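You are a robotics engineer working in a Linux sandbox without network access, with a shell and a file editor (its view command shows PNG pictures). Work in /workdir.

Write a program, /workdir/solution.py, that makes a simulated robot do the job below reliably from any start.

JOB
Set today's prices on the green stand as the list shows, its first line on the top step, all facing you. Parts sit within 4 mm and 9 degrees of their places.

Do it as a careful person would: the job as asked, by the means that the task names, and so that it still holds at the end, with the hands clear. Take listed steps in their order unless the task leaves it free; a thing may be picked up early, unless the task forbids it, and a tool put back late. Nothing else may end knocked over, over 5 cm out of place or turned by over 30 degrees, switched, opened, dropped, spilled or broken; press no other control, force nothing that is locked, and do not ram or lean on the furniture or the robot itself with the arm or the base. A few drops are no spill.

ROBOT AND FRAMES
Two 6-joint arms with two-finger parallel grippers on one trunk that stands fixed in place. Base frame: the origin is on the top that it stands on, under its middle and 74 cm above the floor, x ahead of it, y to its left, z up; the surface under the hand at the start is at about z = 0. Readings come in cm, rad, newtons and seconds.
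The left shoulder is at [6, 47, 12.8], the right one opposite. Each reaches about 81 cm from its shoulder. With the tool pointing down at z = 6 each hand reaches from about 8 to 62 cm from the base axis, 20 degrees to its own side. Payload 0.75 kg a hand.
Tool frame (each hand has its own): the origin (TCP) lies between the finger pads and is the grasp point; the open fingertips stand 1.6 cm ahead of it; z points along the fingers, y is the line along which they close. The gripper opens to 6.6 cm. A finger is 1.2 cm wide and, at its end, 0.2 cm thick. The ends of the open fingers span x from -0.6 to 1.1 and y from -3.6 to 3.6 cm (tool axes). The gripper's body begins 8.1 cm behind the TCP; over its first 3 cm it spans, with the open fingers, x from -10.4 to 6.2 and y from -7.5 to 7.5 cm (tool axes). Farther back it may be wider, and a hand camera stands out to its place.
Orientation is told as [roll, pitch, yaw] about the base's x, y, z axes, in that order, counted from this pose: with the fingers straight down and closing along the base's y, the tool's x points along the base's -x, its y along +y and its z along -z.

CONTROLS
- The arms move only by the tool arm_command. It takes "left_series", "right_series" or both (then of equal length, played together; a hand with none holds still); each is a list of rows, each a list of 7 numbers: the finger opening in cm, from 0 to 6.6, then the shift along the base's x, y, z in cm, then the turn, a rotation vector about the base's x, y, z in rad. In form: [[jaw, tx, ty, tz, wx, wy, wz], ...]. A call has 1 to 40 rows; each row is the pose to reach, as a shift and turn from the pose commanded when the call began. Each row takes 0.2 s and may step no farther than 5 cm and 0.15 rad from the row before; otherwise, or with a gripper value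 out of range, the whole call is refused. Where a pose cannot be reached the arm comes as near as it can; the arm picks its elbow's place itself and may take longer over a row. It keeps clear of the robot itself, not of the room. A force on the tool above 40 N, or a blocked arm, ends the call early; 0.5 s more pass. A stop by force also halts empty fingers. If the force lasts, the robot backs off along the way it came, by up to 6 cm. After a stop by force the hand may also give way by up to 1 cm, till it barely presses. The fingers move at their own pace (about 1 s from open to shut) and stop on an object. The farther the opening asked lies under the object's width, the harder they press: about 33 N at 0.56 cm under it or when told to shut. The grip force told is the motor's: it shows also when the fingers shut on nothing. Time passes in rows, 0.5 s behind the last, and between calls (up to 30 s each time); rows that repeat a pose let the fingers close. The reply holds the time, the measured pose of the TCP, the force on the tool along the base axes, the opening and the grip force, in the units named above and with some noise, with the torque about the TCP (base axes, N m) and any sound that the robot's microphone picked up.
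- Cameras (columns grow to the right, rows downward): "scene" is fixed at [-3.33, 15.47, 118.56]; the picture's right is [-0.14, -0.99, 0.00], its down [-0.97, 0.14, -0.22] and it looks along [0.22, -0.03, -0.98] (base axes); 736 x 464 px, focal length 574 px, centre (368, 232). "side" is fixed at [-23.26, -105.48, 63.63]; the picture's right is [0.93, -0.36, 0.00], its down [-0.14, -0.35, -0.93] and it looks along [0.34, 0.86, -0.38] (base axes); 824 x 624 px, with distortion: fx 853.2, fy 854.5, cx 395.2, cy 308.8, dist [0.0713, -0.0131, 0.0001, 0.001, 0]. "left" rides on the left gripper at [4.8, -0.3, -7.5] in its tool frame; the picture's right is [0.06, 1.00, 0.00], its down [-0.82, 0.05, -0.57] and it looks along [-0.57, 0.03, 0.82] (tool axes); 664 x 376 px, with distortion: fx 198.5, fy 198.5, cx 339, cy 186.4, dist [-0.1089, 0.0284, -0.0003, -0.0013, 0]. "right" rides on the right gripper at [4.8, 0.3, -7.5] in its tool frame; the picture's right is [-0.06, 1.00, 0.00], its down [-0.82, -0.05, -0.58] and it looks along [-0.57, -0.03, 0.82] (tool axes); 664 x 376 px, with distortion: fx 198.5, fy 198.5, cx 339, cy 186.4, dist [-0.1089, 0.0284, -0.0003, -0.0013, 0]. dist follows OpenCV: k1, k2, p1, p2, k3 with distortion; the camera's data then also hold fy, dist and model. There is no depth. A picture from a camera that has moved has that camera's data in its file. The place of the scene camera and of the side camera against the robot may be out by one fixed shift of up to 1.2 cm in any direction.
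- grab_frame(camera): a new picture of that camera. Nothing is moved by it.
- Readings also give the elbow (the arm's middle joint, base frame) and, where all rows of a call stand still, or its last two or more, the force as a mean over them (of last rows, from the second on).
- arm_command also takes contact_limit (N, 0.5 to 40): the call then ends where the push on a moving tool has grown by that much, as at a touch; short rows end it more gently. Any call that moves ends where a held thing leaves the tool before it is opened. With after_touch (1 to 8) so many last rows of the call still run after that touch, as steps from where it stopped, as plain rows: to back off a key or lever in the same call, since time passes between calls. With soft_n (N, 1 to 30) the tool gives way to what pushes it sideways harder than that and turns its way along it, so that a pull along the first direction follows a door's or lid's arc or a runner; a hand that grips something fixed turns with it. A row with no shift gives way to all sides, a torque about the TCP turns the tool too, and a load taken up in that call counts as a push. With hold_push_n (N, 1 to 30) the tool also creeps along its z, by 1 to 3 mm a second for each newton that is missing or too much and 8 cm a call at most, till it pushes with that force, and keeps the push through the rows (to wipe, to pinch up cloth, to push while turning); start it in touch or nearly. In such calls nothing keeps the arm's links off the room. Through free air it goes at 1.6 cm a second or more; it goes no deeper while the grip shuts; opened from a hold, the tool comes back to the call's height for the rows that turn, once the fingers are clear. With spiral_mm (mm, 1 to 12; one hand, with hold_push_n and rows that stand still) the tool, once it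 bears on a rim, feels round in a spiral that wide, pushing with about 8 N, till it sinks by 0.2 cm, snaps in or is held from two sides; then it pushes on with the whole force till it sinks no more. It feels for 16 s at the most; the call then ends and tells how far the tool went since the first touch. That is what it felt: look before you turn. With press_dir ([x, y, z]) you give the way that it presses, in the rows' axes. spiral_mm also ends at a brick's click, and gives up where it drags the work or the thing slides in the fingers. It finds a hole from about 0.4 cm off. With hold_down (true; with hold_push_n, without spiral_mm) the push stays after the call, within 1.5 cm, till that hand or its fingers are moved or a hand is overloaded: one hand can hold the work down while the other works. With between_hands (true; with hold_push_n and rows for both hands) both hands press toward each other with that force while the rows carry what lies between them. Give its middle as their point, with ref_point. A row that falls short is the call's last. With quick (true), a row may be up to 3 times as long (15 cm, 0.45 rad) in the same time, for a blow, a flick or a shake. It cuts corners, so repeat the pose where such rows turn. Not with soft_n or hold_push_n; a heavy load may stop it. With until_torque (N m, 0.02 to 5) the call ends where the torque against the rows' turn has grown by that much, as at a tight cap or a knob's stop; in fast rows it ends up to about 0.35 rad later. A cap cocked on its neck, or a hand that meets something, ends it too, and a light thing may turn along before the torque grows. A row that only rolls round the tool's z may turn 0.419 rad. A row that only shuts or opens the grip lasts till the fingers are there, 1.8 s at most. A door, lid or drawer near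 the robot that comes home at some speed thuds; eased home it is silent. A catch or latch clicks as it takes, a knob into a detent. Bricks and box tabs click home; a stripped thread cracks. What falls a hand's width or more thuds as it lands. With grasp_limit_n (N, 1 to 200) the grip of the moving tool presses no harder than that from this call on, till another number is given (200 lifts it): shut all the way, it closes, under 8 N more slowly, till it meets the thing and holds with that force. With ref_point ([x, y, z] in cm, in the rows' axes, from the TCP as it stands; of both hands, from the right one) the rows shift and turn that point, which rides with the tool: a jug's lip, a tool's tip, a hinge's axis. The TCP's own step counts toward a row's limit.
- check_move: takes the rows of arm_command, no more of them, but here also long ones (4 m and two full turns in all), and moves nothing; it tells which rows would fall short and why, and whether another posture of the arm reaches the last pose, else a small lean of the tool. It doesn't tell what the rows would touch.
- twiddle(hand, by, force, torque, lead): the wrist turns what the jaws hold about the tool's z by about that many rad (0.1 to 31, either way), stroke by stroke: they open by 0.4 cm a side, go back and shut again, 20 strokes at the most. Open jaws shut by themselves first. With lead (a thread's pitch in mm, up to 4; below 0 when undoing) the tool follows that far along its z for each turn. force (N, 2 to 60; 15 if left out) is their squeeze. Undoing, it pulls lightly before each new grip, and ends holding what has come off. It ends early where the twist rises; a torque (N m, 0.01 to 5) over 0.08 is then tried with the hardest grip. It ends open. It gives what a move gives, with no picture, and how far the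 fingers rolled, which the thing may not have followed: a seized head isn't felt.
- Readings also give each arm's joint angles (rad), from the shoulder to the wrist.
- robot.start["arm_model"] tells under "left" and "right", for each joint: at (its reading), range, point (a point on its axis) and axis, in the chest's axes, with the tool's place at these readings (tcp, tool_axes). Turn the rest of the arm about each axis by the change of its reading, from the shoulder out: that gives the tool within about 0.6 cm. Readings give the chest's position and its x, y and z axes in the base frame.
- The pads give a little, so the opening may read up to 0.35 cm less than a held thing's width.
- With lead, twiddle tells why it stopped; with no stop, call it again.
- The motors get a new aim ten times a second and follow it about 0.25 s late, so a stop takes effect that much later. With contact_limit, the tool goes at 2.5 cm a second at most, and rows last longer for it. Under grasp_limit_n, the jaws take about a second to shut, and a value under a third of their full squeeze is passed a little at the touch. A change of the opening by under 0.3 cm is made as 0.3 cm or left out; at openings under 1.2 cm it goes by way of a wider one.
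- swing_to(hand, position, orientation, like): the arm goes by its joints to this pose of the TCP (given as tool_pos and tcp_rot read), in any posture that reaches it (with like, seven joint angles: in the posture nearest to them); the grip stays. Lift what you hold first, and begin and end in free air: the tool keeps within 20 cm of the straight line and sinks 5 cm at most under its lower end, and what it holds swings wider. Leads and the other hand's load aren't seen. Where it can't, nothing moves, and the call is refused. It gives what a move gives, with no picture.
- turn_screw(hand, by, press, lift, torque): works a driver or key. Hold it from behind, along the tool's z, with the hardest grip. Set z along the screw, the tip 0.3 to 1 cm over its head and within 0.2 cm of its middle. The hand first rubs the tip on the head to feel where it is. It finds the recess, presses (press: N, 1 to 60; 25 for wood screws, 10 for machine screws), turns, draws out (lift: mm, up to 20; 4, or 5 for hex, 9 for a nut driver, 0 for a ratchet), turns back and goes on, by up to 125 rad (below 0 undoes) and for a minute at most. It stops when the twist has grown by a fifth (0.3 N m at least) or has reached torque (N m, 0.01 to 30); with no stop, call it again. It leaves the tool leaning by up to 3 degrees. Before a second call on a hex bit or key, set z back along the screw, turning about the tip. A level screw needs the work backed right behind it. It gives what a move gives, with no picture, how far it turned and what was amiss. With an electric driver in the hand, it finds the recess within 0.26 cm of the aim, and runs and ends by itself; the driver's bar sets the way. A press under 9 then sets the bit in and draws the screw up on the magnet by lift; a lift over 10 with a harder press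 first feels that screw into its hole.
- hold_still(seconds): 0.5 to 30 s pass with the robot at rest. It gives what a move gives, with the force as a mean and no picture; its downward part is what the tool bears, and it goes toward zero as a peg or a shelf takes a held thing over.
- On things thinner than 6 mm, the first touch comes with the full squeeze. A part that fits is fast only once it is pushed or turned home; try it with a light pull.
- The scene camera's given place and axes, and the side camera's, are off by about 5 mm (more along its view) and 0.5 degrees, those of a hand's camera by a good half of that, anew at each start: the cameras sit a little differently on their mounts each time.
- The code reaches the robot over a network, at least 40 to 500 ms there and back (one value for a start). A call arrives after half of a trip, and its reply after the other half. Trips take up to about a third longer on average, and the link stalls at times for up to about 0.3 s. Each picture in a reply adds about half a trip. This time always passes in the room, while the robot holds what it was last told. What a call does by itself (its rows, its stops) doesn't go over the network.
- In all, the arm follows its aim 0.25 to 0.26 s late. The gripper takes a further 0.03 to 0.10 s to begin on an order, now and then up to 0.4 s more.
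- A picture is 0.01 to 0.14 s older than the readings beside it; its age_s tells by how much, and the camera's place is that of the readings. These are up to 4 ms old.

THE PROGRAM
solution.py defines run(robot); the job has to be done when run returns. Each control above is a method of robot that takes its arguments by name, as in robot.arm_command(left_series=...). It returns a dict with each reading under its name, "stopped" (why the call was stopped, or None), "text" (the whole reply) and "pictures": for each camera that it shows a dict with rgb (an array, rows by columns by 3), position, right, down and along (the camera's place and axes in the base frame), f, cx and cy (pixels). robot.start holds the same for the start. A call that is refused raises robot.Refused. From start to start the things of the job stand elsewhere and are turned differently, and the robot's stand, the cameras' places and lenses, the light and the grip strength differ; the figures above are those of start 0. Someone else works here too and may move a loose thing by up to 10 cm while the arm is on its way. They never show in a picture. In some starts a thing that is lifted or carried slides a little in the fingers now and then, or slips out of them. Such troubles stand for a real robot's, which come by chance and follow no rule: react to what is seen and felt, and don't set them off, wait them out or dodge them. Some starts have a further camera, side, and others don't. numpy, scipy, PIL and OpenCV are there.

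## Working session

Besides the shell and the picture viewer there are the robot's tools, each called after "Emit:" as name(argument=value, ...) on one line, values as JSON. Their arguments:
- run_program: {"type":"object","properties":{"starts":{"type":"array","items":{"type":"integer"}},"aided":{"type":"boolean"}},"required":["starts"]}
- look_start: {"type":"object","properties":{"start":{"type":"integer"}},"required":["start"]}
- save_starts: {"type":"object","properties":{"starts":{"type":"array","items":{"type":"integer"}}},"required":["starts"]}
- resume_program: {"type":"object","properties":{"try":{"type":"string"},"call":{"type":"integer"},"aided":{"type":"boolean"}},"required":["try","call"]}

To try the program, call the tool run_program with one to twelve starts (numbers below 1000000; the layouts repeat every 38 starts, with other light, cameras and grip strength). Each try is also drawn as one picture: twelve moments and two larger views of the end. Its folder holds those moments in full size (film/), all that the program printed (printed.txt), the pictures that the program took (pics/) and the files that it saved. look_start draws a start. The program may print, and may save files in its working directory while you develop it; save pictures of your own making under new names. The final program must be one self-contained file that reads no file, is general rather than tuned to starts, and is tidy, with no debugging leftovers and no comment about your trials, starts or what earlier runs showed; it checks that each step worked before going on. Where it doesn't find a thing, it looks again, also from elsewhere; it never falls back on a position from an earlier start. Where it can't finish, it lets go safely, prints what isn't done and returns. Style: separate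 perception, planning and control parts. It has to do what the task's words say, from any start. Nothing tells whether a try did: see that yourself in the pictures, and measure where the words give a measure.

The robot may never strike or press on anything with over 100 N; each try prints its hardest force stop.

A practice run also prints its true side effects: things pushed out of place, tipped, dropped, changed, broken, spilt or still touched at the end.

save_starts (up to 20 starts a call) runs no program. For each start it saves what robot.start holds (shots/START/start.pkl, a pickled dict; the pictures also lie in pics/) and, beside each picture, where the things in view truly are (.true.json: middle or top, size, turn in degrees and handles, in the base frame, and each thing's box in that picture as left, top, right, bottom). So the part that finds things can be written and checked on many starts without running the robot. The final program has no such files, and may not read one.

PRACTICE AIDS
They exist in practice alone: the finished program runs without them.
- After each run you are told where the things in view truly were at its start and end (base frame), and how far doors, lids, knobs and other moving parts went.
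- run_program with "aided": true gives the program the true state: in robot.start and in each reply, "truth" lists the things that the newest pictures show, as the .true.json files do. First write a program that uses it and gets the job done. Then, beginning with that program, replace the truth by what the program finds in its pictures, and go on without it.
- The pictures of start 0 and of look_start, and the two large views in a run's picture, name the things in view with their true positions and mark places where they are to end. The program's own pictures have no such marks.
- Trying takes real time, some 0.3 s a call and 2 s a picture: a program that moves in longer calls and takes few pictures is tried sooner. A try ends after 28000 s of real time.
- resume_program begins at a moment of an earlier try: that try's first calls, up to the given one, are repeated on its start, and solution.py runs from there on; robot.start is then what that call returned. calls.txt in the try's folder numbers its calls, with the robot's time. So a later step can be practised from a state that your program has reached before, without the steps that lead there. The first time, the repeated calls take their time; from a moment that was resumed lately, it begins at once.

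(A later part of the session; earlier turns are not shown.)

```bash
cd /workdir && cat src/d_stray.py && cat src/g_arm.py
```

```text
# =============================================================================
# Perception: a piece that has fallen, searched for in several views at once
# =============================================================================

SIDES = np.array([[0, 1, 0], [0, 0, 1], [0, -1, 0], [0, 0, -1]])
BLURS = (4.0, 2.2, 1.4, 0.9)
RESTING_WAYS = ((0.12, 0.0, 0.02), (0.8, 0.0, 0.35), (1.2, 1.25, 0.2), (1.2, -1.25, 0.2))
LOOSE_WAYS = ((np.pi / 2, (0.1, 0.3, 9)), (0.0, (0.1, 0.08, 0.1)))
GUESSES, LOOSE_SCORE = 1000, 0.75


class Evidence:
    """What one view holds of a fallen piece: edges that nothing known explains, and its colour."""

    def __init__(self, view, fixtures, piece):
        self.view, self.eye = view, view.pose[:3, 3]
        smooth = cv2.GaussianBlur(view.rgb, (0, 0), 0.9)
        across, down = (cv2.Sobel(tint(smooth), -1, *order) for order in ((1, 0), (0, 1)))
        edges = cv2.Canny(np.int16(1000 * across), np.int16(1000 * down), 55, 110, L2gradient=True) / 255
        known = np.zeros(edges.shape, np.uint8)
        pixels = np.stack(np.meshgrid(np.arange(0, view.width, 2), np.arange(0, view.height, 2)), -1) + 0.5
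        rays, depth = unit(view.rays(pixels.reshape(-1, 2))), np.inf
        for fixture in fixtures:
            placed, model = inverse(view.pose) @ fixture.pose, fixture.model(0.08)
            for pixel in model.outline(view, placed, model.edges(view, placed)[0])[0]:
                cv2.circle(known, np.int32(pixel + 0.5).tolist(), 1, 1, -1)
            depth = np.minimum(depth, model.cast(inverse(placed)[:3, 3], rays @ placed[:3, :3])[0])
        self.depth = depth.reshape(pixels.shape[:2])
        doubled = np.angle(np.sum((across + 1j * down) ** 2, 2))
        edges = np.dstack([np.cos(doubled), np.sin(doubled)]) * (edges * (1 - 0.6 * known))[..., None]
        self.edges = {blur: 2.5 * blur * cv2.GaussianBlur(edges, (0, 0), blur) @ [1, 1j] for blur in BLURS}
        bare = [fixture.colour if (seen := bare_colour(view, fixture)) is None else seen for fixture in fixtures]
        own, other = (np.min([np.linalg.norm(chroma(smooth) - chroma(colour), axis=2) for colour in colours], 0)
                      for colours in ((piece.colour, WHITE), bare))
        self.likeness = np.clip(3 * other / (own + other) - 0.7, 0, 1)

    def sample(self, image, points):
        """An image's values at points of the base frame, whether they are in sight, and their pixels."""
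        local = np.float32(points - self.eye) @ np.float32(self.view.pose[:3, :3])
        pixels = self.view.project(local) + 0.5
        shown = self.view.shows(pixels)
        columns, rows = np.moveaxis(pixels.astype(int) * shown[..., None], -1, 0)
        shown &= np.linalg.norm(local, axis=-1) < self.depth[rows // 2, columns // 2] + 0.3
        return image[rows, columns], shown, pixels

    def weigh(self, size, centres, axes, rims, blur):
        """For boxes of this size: how much of their outline is matched, how much shows, and how alike they look."""
        eye = np.einsum("ni,nij->nj", self.eye - centres, axes)
        side_shows = np.sign(eye @ SIDES.T - np.abs(SIDES) @ size / 2)
        faces = np.stack([side_shows ** 2, -side_shows]) * np.sign(eye[:, :1]) * size[0] / 2
        edges, shown, pixels = self.sample(self.edges[blur], rims + faces[..., None, None] * axes[:, None, None, :, 0])
        doubled = 2 * np.angle(np.gradient(pixels @ [1, 1j], axis=-1))
        matched = np.clip(-np.real(edges * np.exp(-1j * doubled)), -0.2, 0.8) * shown
        alike, inner_shown, _ = self.sample(self.likeness, 0.3 * centres[:, None] + 0.7 * rims[:, :, 0])
        return matched.mean((0, 2, 3)), shown.mean((0, 2, 3)), np.where(inner_shown, alike, 0.8).mean(1)


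def ground(fixtures, points, slots=()):
    """The height of the table, the step or, for the slots given, the slot's floor under each point."""
    heights = np.zeros(points.shape[:-1])
    for fixture in fixtures:
        x, y, _ = np.moveaxis(transform(inverse(fixture.pose), points), -1, 0)
        levels = [(low, high, high[2]) for low, high, *_ in fixture.steps]
        levels += [(*slot.opening()[:2], slot.floor[2]) for slot in fixture.slots if slot in slots]
        for low, high, height in levels:
            heights[(x > low[0]) & (x < high[0]) & (y > low[1]) & (y < high[1])] = height
    return heights


def rim_points(size, centres, axes, shares):
    """Points along the four sides of boxes, at these shares of the way from each side's middle to its end."""
    rim = (SIDES[:, None] + np.cross(SIDES, [1, 0, 0])[:, None] * shares[:, None]) * size / 2
    return centres[:, None, None] + np.einsum("nij,skj->nski", axes, rim)


def empty_slots(fixtures, spot):
    """The empty slots, those nearest to a spot first."""
    return sorted((slot for fixture in fixtures for slot in fixture.slots if slot.piece is None),
                  key=lambda slot: np.linalg.norm(slot.seat()[:2, 3] - spot[:2]))


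class Search:
    """Rates poses of a piece by several views and improves them. The piece may reach into the slots given."""

    def __init__(self, views, fixtures, piece, slots=()):
        self.fixtures, self.slots, self.size = fixtures, slots, piece.high - piece.low
        self.evidence = [Evidence(view, fixtures, piece) for view in views]
        self.neighbours = [other for slot in slots for other in slot.fixture.slots
                           if other.piece and other.row == slot.row and abs(other.column - slot.column) == 1]
        self.dice = np.random.default_rng(0)

    def gap(self, centres, axes):
        """How far the piece would have to sink from each of these poses till it rests."""
        points = rim_points(self.size, centres, axes, np.linspace(-1, 1, 6, endpoint=False))
        heights = points[..., 2] - ground(self.fixtures, points, self.slots)
        return heights.min((1, 2)) - np.abs(axes[:, 2, 0]) * PIECE_THICKNESS / 2

    def doubt(self, centres, axes):
        """What speaks against these poses: that the piece floats or has sunk in."""
        return 0.1 * np.clip(np.abs(self.gap(centres, axes)) - 0.2, 0, 1.5)

    def overlap(self, rims):
        """The share of each rim's points that would lie inside a neighbouring piece."""
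        apart = [np.abs(transform(inverse(slot.seat()), rims) - MIDDLE) - [0, slot.width / 2, PIECE_HEIGHT / 2]
                 for slot in self.neighbours]
        return sum(np.all(each < [0.6, -0.6, -0.3], -1).mean((1, 2)) for each in apart)

    def score(self, centres, axes, blur):
        rims = rim_points(self.size, centres, axes, np.linspace(-0.83, 0.83, 6))
        rims[..., 2] = np.maximum(rims[..., 2], ground(self.fixtures, rims))
        matched, shown, alike = np.mean([each.weigh(self.size, centres, axes, rims, blur) for each in self.evidence], 0)
        return matched / np.maximum(shown, 0.5) + 0.3 * alike - self.doubt(centres, axes) - self.overlap(rims)

    def climb(self, centres, axes, stride, blur):
        """Try small changes to each pose and keep the best of each; the best poses come first."""
        steps = self.dice.normal(0, stride, (len(centres), 200 // len(centres), 6))
        steps[:, 0] = 0
        centres = (centres[:, None] + steps[..., :3]).reshape(-1, 3)
        axes = turn(steps[..., 3:].reshape(-1, 3) / 3) @ np.repeat(axes, steps.shape[1], 0)
        scores = self.score(centres, axes, blur).reshape(steps.shape[:2])
        best = (scores.argmax(1) + steps.shape[1] * np.arange(len(scores)))[np.argsort(-scores.max(1))]
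        return centres[best], axes[best]

    def best_of(self, centres, axes, blurs):
        """Bring these guesses to rest and improve the best of them. Gives the best pose and its score."""
        centres[:, 2] -= self.gap(centres, axes)
        best = np.argsort(-self.score(centres, axes, blurs[0]))
        centres, axes = centres[best], axes[best]
        for blur, keep in zip(blurs, 2 ** np.arange(len(blurs), 0, -1)):
            for stride in np.geomspace(0.07, 0.02, 6) * blur:
                centres, axes = self.climb(centres[:keep], axes[:keep], stride, blur)
        return pose(centres[0], axes[0]) @ pose(-MIDDLE), self.score(centres, axes, blurs[-1])[0]


class SlotSearch(Search):
    """Looks for a piece that has a corner in one of some empty slots: seated, cocked or over on its side."""

    def doubt(self, centres, axes):
        """Toppling also speaks against a pose, and so does a lowest corner that is in none of the slots."""
        toppling = np.maximum(-axes[:, 2, 2], 0) + np.maximum(0.92 - axes[:, 0, 0], 0)
        lowest = centres - np.einsum("nij,nj->ni", axes, np.sign(axes[:, 2]) * self.size * [0, 0.5, 0.5])
        beyond = [np.abs(transform(inverse(slot.seat()), lowest)) - [0.45, slot.width / 2 + 0.4, 0.7]
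                  for slot in self.slots]
        return super().doubt(centres, axes) + 3 * toppling + 0.3 * np.maximum(beyond, 0).sum(-1).min(0)

    def candidates(self):
        """For each slot and way to rest in it, the best pose and its score, with either end as the foot."""
        for slot, (shift, roll, sway) in itertools.product(self.slots, RESTING_WAYS):
            angles = self.dice.normal([roll, 0, 0], [sway, 0.12, 0.04], (GUESSES, 3))
            axes = slot.seat()[:3, :3] @ turn(angles * [0, 1, 1]) @ turn(angles * [1, 0, 0])
            feet = self.dice.normal(slot.seat()[:3, 3], [0.15, shift, 0], (GUESSES, 3))
            found, score = self.best_of(feet + axes @ MIDDLE * [1, 0.3, 1], axes, BLURS[1:])
            yield from ((found, score), (found @ UPSIDE_DOWN, score))


class NearSearch(Search):
    """Looks for a piece that lies or is held about where it is expected, and tilted about so."""

    def __init__(self, views, fixtures, piece, expected):
        super().__init__(views, fixtures, piece)
        self.centre, self.axes = transform(expected, MIDDLE), expected[:3, :3]

    def gap(self, centres, axes):
        return 0.0

    def doubt(self, centres, axes):
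        return np.sum(0.02 * (centres - self.centre) ** 2 + 2.5 * (axes[..., 0] - self.axes[:, 0]) ** 2, 1)

    def best(self):
        steps = self.dice.normal(0, np.linspace(0, 0.9, GUESSES)[:, None], (GUESSES, 6))
        return self.best_of(self.centre + steps[:, :3], turn(steps[:, 3:] / 10) @ self.axes, BLURS)


def digit_support(views, piece, standing):
    """What the views read on a tile at this pose: its own digit speaks for the pose, another one against it."""
    readings = [read_tile(view, inverse(view.pose) @ standing) for view in views if piece.width == TILE_WIDTH]
    digits = {digit for digit, legibility in readings if legibility}
    return 0.1 if piece.digit in digits else -0.3 if digits else 0.0


def find_standing(views, fixtures, piece, spot):
    """The pose of a piece in one of the slots near a spot, borne out by its digit or its rim's colour; or None.

    The digit tells which end is the foot; failing that, it is the lower end or the one nearer to the spot.
    """
    rated = []
    for found, score in SlotSearch(views, fixtures, piece, empty_slots(fixtures, spot)[:3]).candidates():
        score += digit_support(views, piece, found)
        score += 0.05 * np.mean([shows_rim(view, inverse(view.pose) @ found, piece) for view in views])
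        rated.append((found, score + 0.02 * (found[2, 2] - np.linalg.norm(found[:2, 3] - spot[:2]))))
    found, score = max(rated, key=lambda candidate: candidate[1])
    dev("found", score=score, known=0, centre=transform(found, MIDDLE), turn=np.degrees(turn_vector(found[:3, :3])), found=found, spot=spot, piece=piece, near=empty_slots(fixtures, spot)[0].fixture.name, views=len(views), fixtures={f.name: (f.pose, [s.piece and (s.piece.width, s.piece.colour, s.trust) for s in f.slots]) for f in fixtures})  # DEV
    return found if score > 0.68 and found[2, 2] > -0.4 else None


def stands_free(views, fixtures, piece, found):
    """Whether a pose stands on a step or on the table, and the views show this very piece there."""
    upright = found[0, 0] > 0.85 and found[2, 2] > 0.8 and found[2, 3] > ground(fixtures, found[None, :3, 3])[0] - 0.4
    return (upright and any(shows_face(view, piece, found) for view in views)
            and any(shows_rim(view, inverse(view.pose) @ found, piece) for view in views))


def find_loose(views, fixtures, piece, spot):
    """The pose of a piece near a spot that stands outside the slots or lies, taken as face up; or None."""
    search, rated = Search(views, fixtures, piece), [(None, LOOSE_SCORE)]
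    for x, y, (pitch, sway) in itertools.product((-4, 0, 4), (-4, 0, 4), LOOSE_WAYS):
        angles = search.dice.normal(0, sway, (GUESSES, 3))
        axes = turn(angles * [1, 1, 0]) @ turn(angles * [0, 0, 1]) @ turn([0, pitch, 0])
        found, score = search.best_of(search.dice.normal(spot + [x, y, 0], 1.5, (GUESSES, 3)), axes, BLURS)
        dev("cand", found=found, score=score, stands=bool(stands_free(views, fixtures, piece, found)))  # DEV
        if found[2, 0] < -LYING_FLATNESS or stands_free(views, fixtures, piece, found):
            rated.append((found, score))
    found, score = max(rated, key=lambda candidate: candidate[1])
    dev("lying", score=float(score), centre=None if found is None else transform(found, MIDDLE), found=found, spot=spot, piece=piece, views=len(views), fixtures={f.name: (f.pose, [s.piece and (s.piece.width, s.piece.colour, s.trust) for s in f.slots]) for f in fixtures})  # DEV
    return found


def find_near(views, fixtures, piece, expected):
    """The pose of a piece that is about where it is expected, or None."""
    found, score = NearSearch(views, fixtures, piece, expected).best()
    dev("loose", share=score, found=found, jump=difference(found @ pose(MIDDLE), expected @ pose(MIDDLE)), eye=views[-1].pose, expected=expected, span=99, piece=piece, views=len(views), fixtures={f.name: (f.pose, [s.piece and (s.piece.width, s.piece.colour, s.trust) for s in f.slots]) for f in fixtures})  # DEV
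    strayed = np.linalg.norm(transform(found, MIDDLE) - transform(expected, MIDDLE))
    return found if score > 0.55 and strayed < 2.2 else None


def righting_flip(piece, views, found):
    """The half turn, if any, that makes a piece's found pose its true one; None if the views do not show its face."""
    flips = [end @ face for end in (np.eye(4), UPSIDE_DOWN) for face in (np.eye(4), BACK_TO_FRONT)]
    votes = [sum(shows_face(view, piece, found @ flip) for view in views) for flip in flips]
    dev("votes", votes=votes)  # DEV
    return flips[np.argmax(votes)] if max(votes) > sum(votes) / 2 else None

# =============================================================================
# Control: one arm, moved by its own readings
# =============================================================================

class Trouble(Exception):
    """A step did not work."""


@contextlib.contextmanager
def attempt():
    """Tell of a step that does not work, and go on."""
    try:
        yield
    except Trouble as trouble:
        dev("trouble", text=str(trouble))  # DEV
        print(f"A step failed: {trouble}.")


class Chain:
    """The arm's kinematics."""

    TURNING = [0, 1, 3, 4, 5, 6]

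    def __init__(self, start, side):
        model = start["arm_model"][side]
        chest = np.array(start["chest position"], float)
        self.rest = np.array(model["at"])[self.TURNING]
        self.ranges = np.array(model["range"])[self.TURNING]
        self.points = np.array(model["point"])[self.TURNING] + chest
        self.axes = unit(np.array(model["axis"])[self.TURNING])
        self.tool = pose(model["tcp"] + chest, turn(turn_vector(np.array(model["tool_axes"]).T)))
        self.shoulder = self.points[1]
        self.wrist = transform(inverse(self.tool), self.points[4])

    def forward(self, joints):
        """The tool's pose, and how it shifts and turns with each joint."""
        frame, points, axes = np.eye(4), [], []
        for point, axis, angle in zip(self.points, self.axes, joints - self.rest):
            points.append(transform(frame, point))
            axes.append(frame[:3, :3] @ axis)
            rotation = turn(axis * angle)
            frame = frame @ pose(point - rotation @ point, rotation)
        tool = frame @ self.tool
        return tool, np.hstack([np.cross(axes, tool[:3, 3] - points), axes]).T

    def solve(self, goal, joints):
        for _ in range(6):
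            tool, jacobian = self.forward(joints)
            step = np.linalg.solve(jacobian.T @ jacobian + 1e-3 * np.eye(6), jacobian.T @ difference(goal, tool))
            joints = joints + step / max(1, np.abs(step).max() / 0.4)
        return joints

    def follow(self, goal, joints):
        """The joints at the end of the straight way to a pose, as if they had no limits."""
        here = self.forward(joints)[0]
        for share in (0.25, 0.5, 0.75, 1):
            joints = self.solve(displaced(here, share * difference(goal, here)), joints)
        return joints

    def unwinding(self, waypoints, joints):
        """The waypoints, with one more wherever the wrist has to roll the long way round."""
        for goal in waypoints:
            here, joints = self.forward(joints)[0], self.follow(goal, joints)
            if abs(joints[5]) > np.pi:
                joints = wrapped(joints)
                yield displaced(here, difference(goal, here) / 2) @ pose(axes=turn([0, 0, np.pi]))
            yield goal

    def suits(self, tool, joints):
        """Whether the arm has some play left at this pose."""
        joints, (low, high) = wrapped(self.follow(tool, joints)), self.ranges.T
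        return self.stretch(tool) < FULL_STRETCH - 1 and np.all((low + 0.2 < joints) & (joints < high - 0.2))

    def stretch(self, tool):
        """Distance from the shoulder to the wrist with the tool at this pose."""
        return np.linalg.norm(transform(tool, self.wrist) - self.shoulder)

    def drawn_in(self, tool, by):
        """A pose shifted level toward the shoulder."""
        return pose(by * unit((self.shoulder - tool[:3, 3]) * [1, 1, 0])) @ tool

    def within_reach(self, tool):
        return self.drawn_in(tool, max(self.stretch(tool) - FULL_STRETCH, 0))


class Friction:
    """Tracks how far each joint's command must lead before the joint follows.

    lead is the command's place within the joint's dead band and play is half that band's width;
    a small Kalman filter per joint corrects both whenever a joint is seen to slide or to stick.
    """

    def __init__(self):
        self.play = np.array([4.0, 15.0, 7.0, 8.0, 5.0, 4.0]) * 1e-3
        self.lead = np.zeros(6)
        self.cover = np.zeros((6, 2, 2))
        self.travelled(np.zeros((1, 6)))

    def travelled(self, steps):
        """A long move was made, by these joint steps."""
        for step in steps:
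            self.lead = np.clip(self.lead + step, -self.play, self.play)
        self.cover[:, 0, 1] = self.cover[:, 1, 0] = 0
        self.cover[:, 0, 0] = (0.35 * self.play) ** 2
        self.cover[:, 1, 1] = np.minimum(self.cover[:, 1, 1] + (0.15 * self.play) ** 2, (0.25 * self.play) ** 2)

    def slack(self, wanted):
        """What to add to the command before each joint starts to turn the wanted way."""
        way = np.sign(wanted)
        doubt = np.sqrt(np.maximum(self.cover[:, 0, 0] + self.cover[:, 1, 1] - 2 * way * self.cover[:, 0, 1], 0))
        pressing = self.lead - np.clip(self.lead, -1.15 * self.play, 1.15 * self.play)
        return way * np.maximum(self.play - way * (self.lead - pressing) - 0.5 * doubt, 0) - pressing

    def nudged(self, ordered, wanted, moved):
        self.lead += ordered - moved
        for joint, way in enumerate(np.sign(wanted)):
            surplus = way * self.lead[joint] - self.play[joint]
            slid = way * moved[joint] > 5e-4
            if way == 0 or not (slid or surplus > 0):
                continue
            row = np.array([way, -1.0])
            cover = self.cover[joint] + np.diag([5e-4, 3e-4]) ** 2
            gain = cover @ row / (row @ cover @ row + 7e-4 ** 2)
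            self.lead[joint] -= gain[0] * surplus
            self.play[joint] = np.clip(self.play[joint] - gain[1] * surplus, 1e-3, 0.04)
            self.cover[joint] = cover - np.outer(gain, row @ cover)


class Arm:
    """Turns poses and small corrections into rows for the robot."""

    def __init__(self, robot, side):
        self.robot, self.side = robot, side
        self.chain = Chain(robot.start, side)
        self.friction = Friction()
        self.note(robot.start)
        self.jaw = min(self.opening, WIDE_OPEN)

    def note(self, reply):
        angles = reply[self.side + "_tcp_rot"]
        self.reading = pose(reply[self.side + "_tool_pos"], Rotation.from_euler("xyz", angles).as_matrix() @ DOWN)
        self.joints = np.array(reply[self.side + "_joint angles"])[Chain.TURNING]
        self.opening = reply[self.side + "_gripper_width"]
        self.force = np.array(reply[self.side + "_wrist_force"])  # DEV
        self.stopped = reply["stopped"] or ("out of reach" if "out of reach" in reply["text"] else None)

    def commanded(self):
        return self.chain.forward(self.joints + self.friction.lead)[0]

    def play(self, origin, poses):
        rows = [[float(self.jaw)] + difference(goal, origin).tolist() for goal in poses]
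        try:
            self.note(self.robot.arm_command(**{self.side + "_series": rows}))
        except self.robot.Refused as refusal:
            raise Trouble(f"a move of the {self.side} arm was refused: {refusal}") from refusal

    def check(self):
        if self.stopped:
            raise Trouble(f"the {self.side} arm was stopped: {self.stopped}")

    def reaches(self, step):
        """Whether the arm could make this shift and turn."""
        reply = self.robot.check_move(**{self.side + "_series": [[float(self.jaw), *map(float, step)]]})
        return "short by" not in reply["text"]

    def travel(self, waypoints, pace=3.0):
        """Go through the waypoints, as far as they are in reach, in straight lines that start and end gently."""
        here = origin = self.commanded()
        poses = []
        for goal in self.chain.unwinding(map(self.chain.within_reach, waypoints), self.joints):
            step = difference(goal, here)
            count = int(np.ceil(1.5 * max(np.linalg.norm(step[:3]) / pace, np.linalg.norm(step[3:]) / 0.14, 1)))
            shares = np.arange(1, count + 1) / count
            poses += [displaced(here, step * share * share * (3 - 2 * share)) for share in shares]
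            here = goal
        poses.append(here)
        for first in range(0, len(poses), 40):
            part = poses[first:first + 40]
            joints = [self.joints + self.friction.lead]
            for goal in part:
                joints.append(self.chain.solve(goal, joints[-1]))
            self.play(origin, part)
            self.friction.travelled(np.diff(joints, axis=0))
            self.check()
            origin = part[-1]

    def nudge(self, step, point, tolerance, pace=0.6, free=True):
        """Shift and turn a point of the tool by a little, taking up each joint's slack first.

        Joints that would have to reverse are spared where the tolerance allows. Without free, the
        tool may meet something, so nothing is learnt from a joint that does not follow.
        """
        tool, jacobian = self.chain.forward(self.joints)
        goal = self.chain.within_reach(displaced(tool @ pose(point), step) @ pose(-point))
        step = difference(goal @ pose(point), tool @ pose(point))
        jacobian[:3] += np.cross(jacobian[3:].T, tool[:3, :3] @ point).T
        scaled, aim = jacobian / tolerance[:, None], step / tolerance
        options = []
        for used in itertools.product((1.0, 0.0), repeat=6):
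            columns = scaled * used
            solver = np.linalg.solve(columns.T @ columns + 4 * np.eye(6), columns.T)
            scatter = (4e-4 * np.array(used) + 0.08 * np.abs(self.friction.slack(solver @ aim))) * scaled
            options.append((np.sum((scaled @ solver @ aim - aim) ** 2) + np.sum(scatter ** 2), solver))
        solver = min(options[:-1], key=lambda option: option[0])[1]
        wanted = solver @ aim
        outcome = difference(self.chain.forward(self.joints + wanted)[0] @ pose(point), tool @ pose(point))
        wanted += solver @ (scaled @ wanted - outcome / tolerance)
        if np.abs(wanted).max() > 0.7:
            raise Trouble(f"the {self.side} arm would have to swing too far for a correction")

        slack = self.friction.slack(wanted)
        before, command = self.joints, self.joints + self.friction.lead
        count = int(np.ceil(max(np.linalg.norm(step[:3]) / pace, np.abs(wanted).max() / 0.05)))
        path = [*np.linspace(command, command + slack, 2 + int(np.abs(slack).max() / 0.035))[1:],
                *np.linspace(command + slack, command + slack + wanted, 1 + count)[1:]]
        self.play(self.commanded(), [self.chain.forward(joints)[0] for joints in path + 2 * path[-1:]])
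        if self.stopped or free and np.abs(wanted).max() > 0.06:
            self.friction.travelled([slack + wanted])
        else:
            self.friction.nudged(slack + wanted, wanted * free, self.joints - before)
        dev("nudge", side=self.side, wanted=wanted, slack=slack, moved=self.joints - before, play=self.friction.play.copy(), q=before, free=free)  # DEV
        self.check()

    def grip(self, jaw, rows=3):
        self.jaw, before = jaw, self.joints
        self.play(np.eye(4), [np.eye(4)] * rows)
        self.friction.nudged(np.zeros(6), np.zeros(6), self.joints - before)
```

```bash
cd /workdir && python lo.py 033 | cut -c1-220 | head -120
```

```text
033_start11 
 DROP [piece has left the right hand] L0.75 L0.96 L0.99 
  up@680 r4.0 [ 11. -24.   2.] z[ 0.  0. -1.] e3.9 e3.9 TAKEN@761 S0.84 
 DROP [piece has left the left hand] L0.75 S0.97 [ 4 of step 2 of the green stand is out o] S0.84 S0.90 
 DROP [piece has left the left hand] L0.75 S0.87 S0.86 
 DROP [piece has left the right hand] L0.75 S0.87 S0.83 
 DROP [piece has left the left hand] L0.75 L0.91 L0.89 [lost piece lies where the fingers have n]
033_start23 
 DROP [piece has left the right hand] L0.75 L0.75 L0.75 [lost piece is not to be seen]
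033_start31 
 DROP [piece has left the left hand] L0.75 L0.94 L0.93 
  up@764 l6.0 [16. 10.  2.] z[ 0.  0. -1.] e5.9 e5.9 STOP@830 ): the held thing left the tool; the commanded pos [left arm was stopped: stopped in row 12 ] L0.75 L0.75 L0.75 [lost piece is not to be seen]
033_start6 
 DROP [piece has left the right hand] L0.75 L0.75 L0.75 [lost piece is not to be seen]
033_start7 
 DROP [piece has left the left hand] L0.75 L0.93 L0.95 
  up@790 l4.0 [17. 27.  4.] z[-0.  -0.1 -1. ] e3.9 e3.9 e3.9 TAKEN@895 S0.81 
 DROP [piece has left the right hand] L0.75 L0.75 L0.75 [lost piece is not to be seen]
033_start8 
 DROP [piece has left the left hand] L0.75 L0.75 L0.82 L0.90 
  up@1051 l4.0 [18. 18.  6.] z[ 0.5 -0.1 -0.8] e3.9 e3.9 TAKEN@1136 S0.88 
 DROP [piece has left the left hand] L0.75 S0.82 S0.74 S0.79 
 DROP [piece has left the right hand] L0.75 L0.90 L0.91 
  up@1813 r6.0 [ 18. -28.   4.] z[ 0. -0. -1.] STOP@1840 ): the force on the tool passed its limit at 44 N  e6.2 e5.9 1861:0.91/0.6 e5.9 1881:0.93/0.7 TAKEN@1905 S0.83 
 DROP [piece has left the right hand] L0.75 L0.75 L0.75 [lost piece is not to be seen]
```

```bash
cd /workdir && cat t95.py && cat lo.py && cat exp/drop3.py && cat src/z_dev.py
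```

```text
from t62 import *
ims=[]
for a in sys.argv[1:]:
    r,i=a.split(':');L=load(r);i=int(i)
    if i<0: i=[j for j,(k,e) in enumerate(L) if k=='look'][i]
    k,e=L[i];v=getview(e);ims.append(cv2.resize(draw(v,getmodel(e),getfit(e),2) if k=='look' else draw(v,None,Fit(None),2),(531,301),interpolation=cv2.INTER_AREA))
cv2.imwrite('v/a.png',mont(ims,min(3,len(ims)),531,301))
"""lo.py RUN -> compact log ; lo.py RUN:i RUN:j ... -> overlay of loose fits"""
from t62 import *
def brief(run):
    L=load(run);out=[];d=None
    for i,(k,e) in enumerate(L):
        if k=='DROP': out.append('\n DROP')
        if k=='lying': out.append('L%.2f'%e['score'])
        if k=='found' and e['score']>.68: out.append('S%.2f'%e['score'])
        if k=='standup': out.append('\n  up@%d %s %s z%s'%(i,e['giver'][0]+str(e.get('size','')),e['at'].round(0),e['z'].round(1)))
        if k=='loose' and (np.linalg.norm(e['jump'][:3])>.6 or e['share']<.7): out.append('%d:%.2f/%.1f'%(i,e['share'],np.linalg.norm(e['jump'][:3])))
        if k=='edge': out.append('e%.1f'%e['opening'])
        if k=='taken': out.append('TAKEN@%d'%i)
        if k=='arm_command' and e['reply']['stopped']: out.append('STOP@%d %s'%(i,e['reply']['stopped'][28:78]))
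        if k=='trouble': out.append('[%s]'%e['text'][4:44])
    print(run,' '.join(out))
if ':' not in sys.argv[1]:
    for r in sys.argv[1:]:
        for d in sorted(glob.glob('runs/'+r+'*' if '_' not in r else 'runs/'+r)): brief(os.path.basename(d))
else:
    ims=[];C={}
    for a in sys.argv[1:]:
        r,i=a.split(':');L=C.setdefault(r,None) or load(r);C[r]=L
        k,e=L[int(i)];v=getview(e)
        if 'fit' in e:
            im=draw(v,getmodel(e,.15 if k=='loose' else .4),getfit(e),2)
        else: im=draw(v,None,Fit(None),2)
        if 'found' in e and 'fit' not in e: outline(im,type('V',(),dict(pose=e['eye'],project=v.project)),e['found'],Piece(e['piece']['width']),(255,255,0),2)
        c=v.project(transform(inverse(e['eye'])@e['found'],MIDDLE))*2 if 'eye' in e else np.array([680,376])
        x,y=int(np.clip(c[0]-200,0,1328-400)),int(np.clip(c[1]-170,0,752-340));ims.append(im[y:y+340,x:x+400])
    cv2.imwrite('v/a.png',mont(ims,min(4,len(ims)),400,340))

def _exp(robot):
    job = Job(robot); rng = np.random.default_rng(int(abs(robot.start["left_tool_pos"][0]) * 1000 + abs(robot.start["right_tool_pos"][1]) * 100) + int(robot.start["pictures"]["scene"]["rgb"].sum() % 1000))
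    job.find_fixtures()
    for hand in job.hands.values(): hand.calibrate()
    job.survey()
    plan = job.plan(); first = int(rng.choice(FIRST)); ups = fails = 0
    def arm_drop(hand):
        place = hand.place
        def place2(slot, fixtures):
            del hand.place
            j0 = hand.arm.joints
            def play(origin, poses):
                del hand.arm.play
                rows = [[0.0] + difference(goal, origin).tolist() for goal in poses]
                lift = next(i for i, r in enumerate(rows) if r[3] > max(q[3] for q in rows) - 0.5)
                k = min(lift + int(rng.choice([2, 2, 3, 3, 4, 4, 5, 6, 8])), len(rows) - 2)
                for r in rows[k:k + 4]: r[0] = 1.3
                rows += [[0.0] + rows[-1][1:]] * 2
                hand.arm.note(robot.arm_command(**{hand.side + "_series": rows[:40]}))
                hand.arm.friction.travelled([hand.arm.joints - j0])
                dev("DROP", k=k - lift, of=len(rows) - lift)
            hand.arm.play = play
            place(slot, fixtures)
        hand.place = place2
    for count, (side, source, target) in enumerate(plan):
        if count >= first and (ONLY is None or source.piece.width == ONLY): arm_drop(job.hands[side])
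        n = len(_LOG)
        with attempt(): job.move(side, source, target)
        ups += any(k == "standup" for k, _ in _LOG[n:])
        fails += target not in job.done
        if fails >= 1 or ups >= UPS: break
    job.finish()
_run = _exp
_print = print
def print(*a):
    if "Not done" not in a[0] and "A step" not in a[0]: _print(*a)

import pickle as _pk, traceback as _tb, time as _tm
_LOG = []
def dev(kind, **data):
    for k, v in list(data.items()):
        if isinstance(v, Model): data[k] = {a: getattr(v, a) for a in ("low", "high", "top", "side", "trust") if hasattr(v, a)}
        elif isinstance(v, (Fit, Piece)): data[k] = {a: b for a, b in vars(v).items() if a != "obs"}
    _LOG.append((kind, data))
class _Proxy:
    def __init__(s, r): s.r = r; s.start = r.start; s.Refused = r.Refused
    def __getattr__(s, name):
        def call(**k):
            r = getattr(s.r, name)(**k)
            c = dict(r); c["pictures"] = {n: {a: b for a, b in p.items() if a != "rgb"} for n, p in r.get("pictures", {}).items()}
            _LOG.append((name, dict(args=k, reply=c))); return r
        return call
_run = run
def run(robot):
    t = _tm.process_time()
    _LOG.append(("start", dict(reply={k: v for k, v in robot.start.items() if k != "pictures"})))
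    try: _run(_Proxy(robot))
    except Exception: print(_tb.format_exc()[-900:])
    _pk.dump(_LOG, open("log.pkl", "wb")); print("cpu", round(_tm.process_time() - t))
```

```bash
cd /workdir && python t95.py 033_start6:-12 033_start6:-11 033_start6:-3 033_start7:-12 033_start7:-11 033_start7:-3 033_start23:-12 033_start23:-11 033_start23:-3 033_start8:-12 033_start8:-11 033_start8:-3
```

```text
(no output)
```

View /workdir/v/a.png

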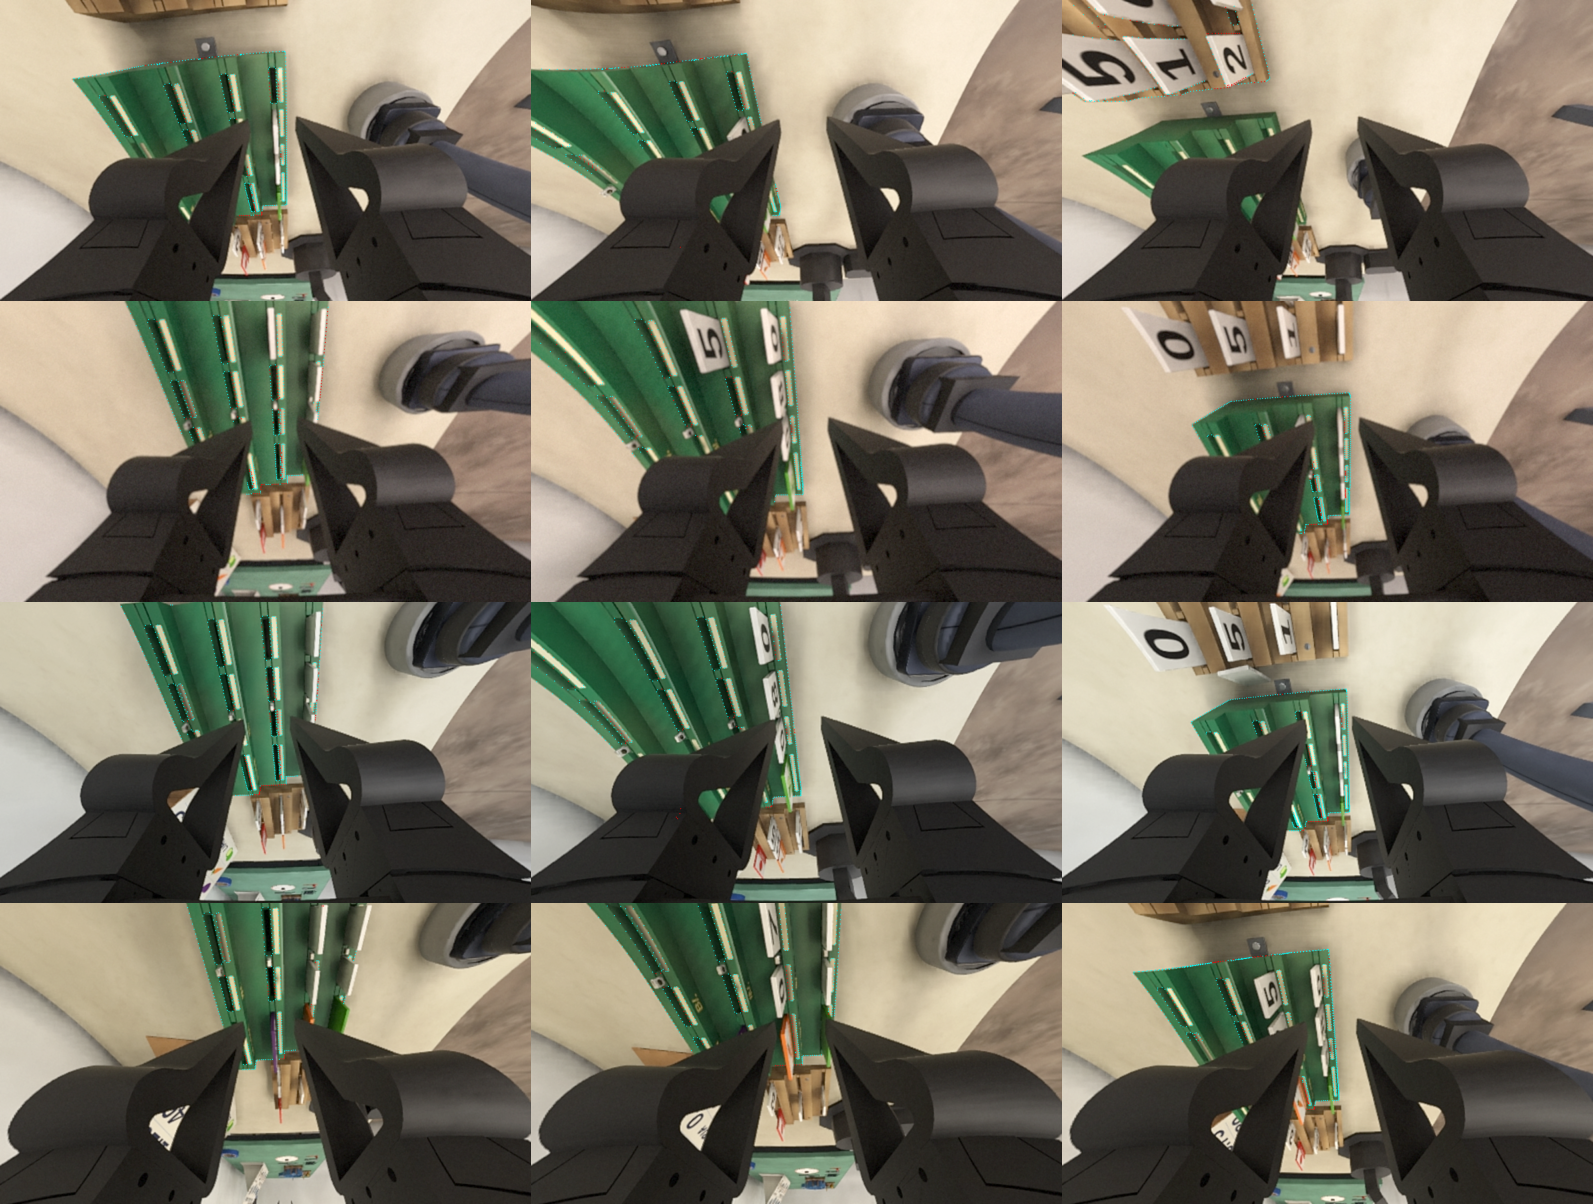

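```bash
cd /workdir && python t95.py 033_start6:-8 033_start6:-7 033_start6:-6 033_start7:-8 033_start7:-7 033_start7:-6 033_start8:-8 033_start8:-7 033_start8:-6
```

```text
(no output)
```

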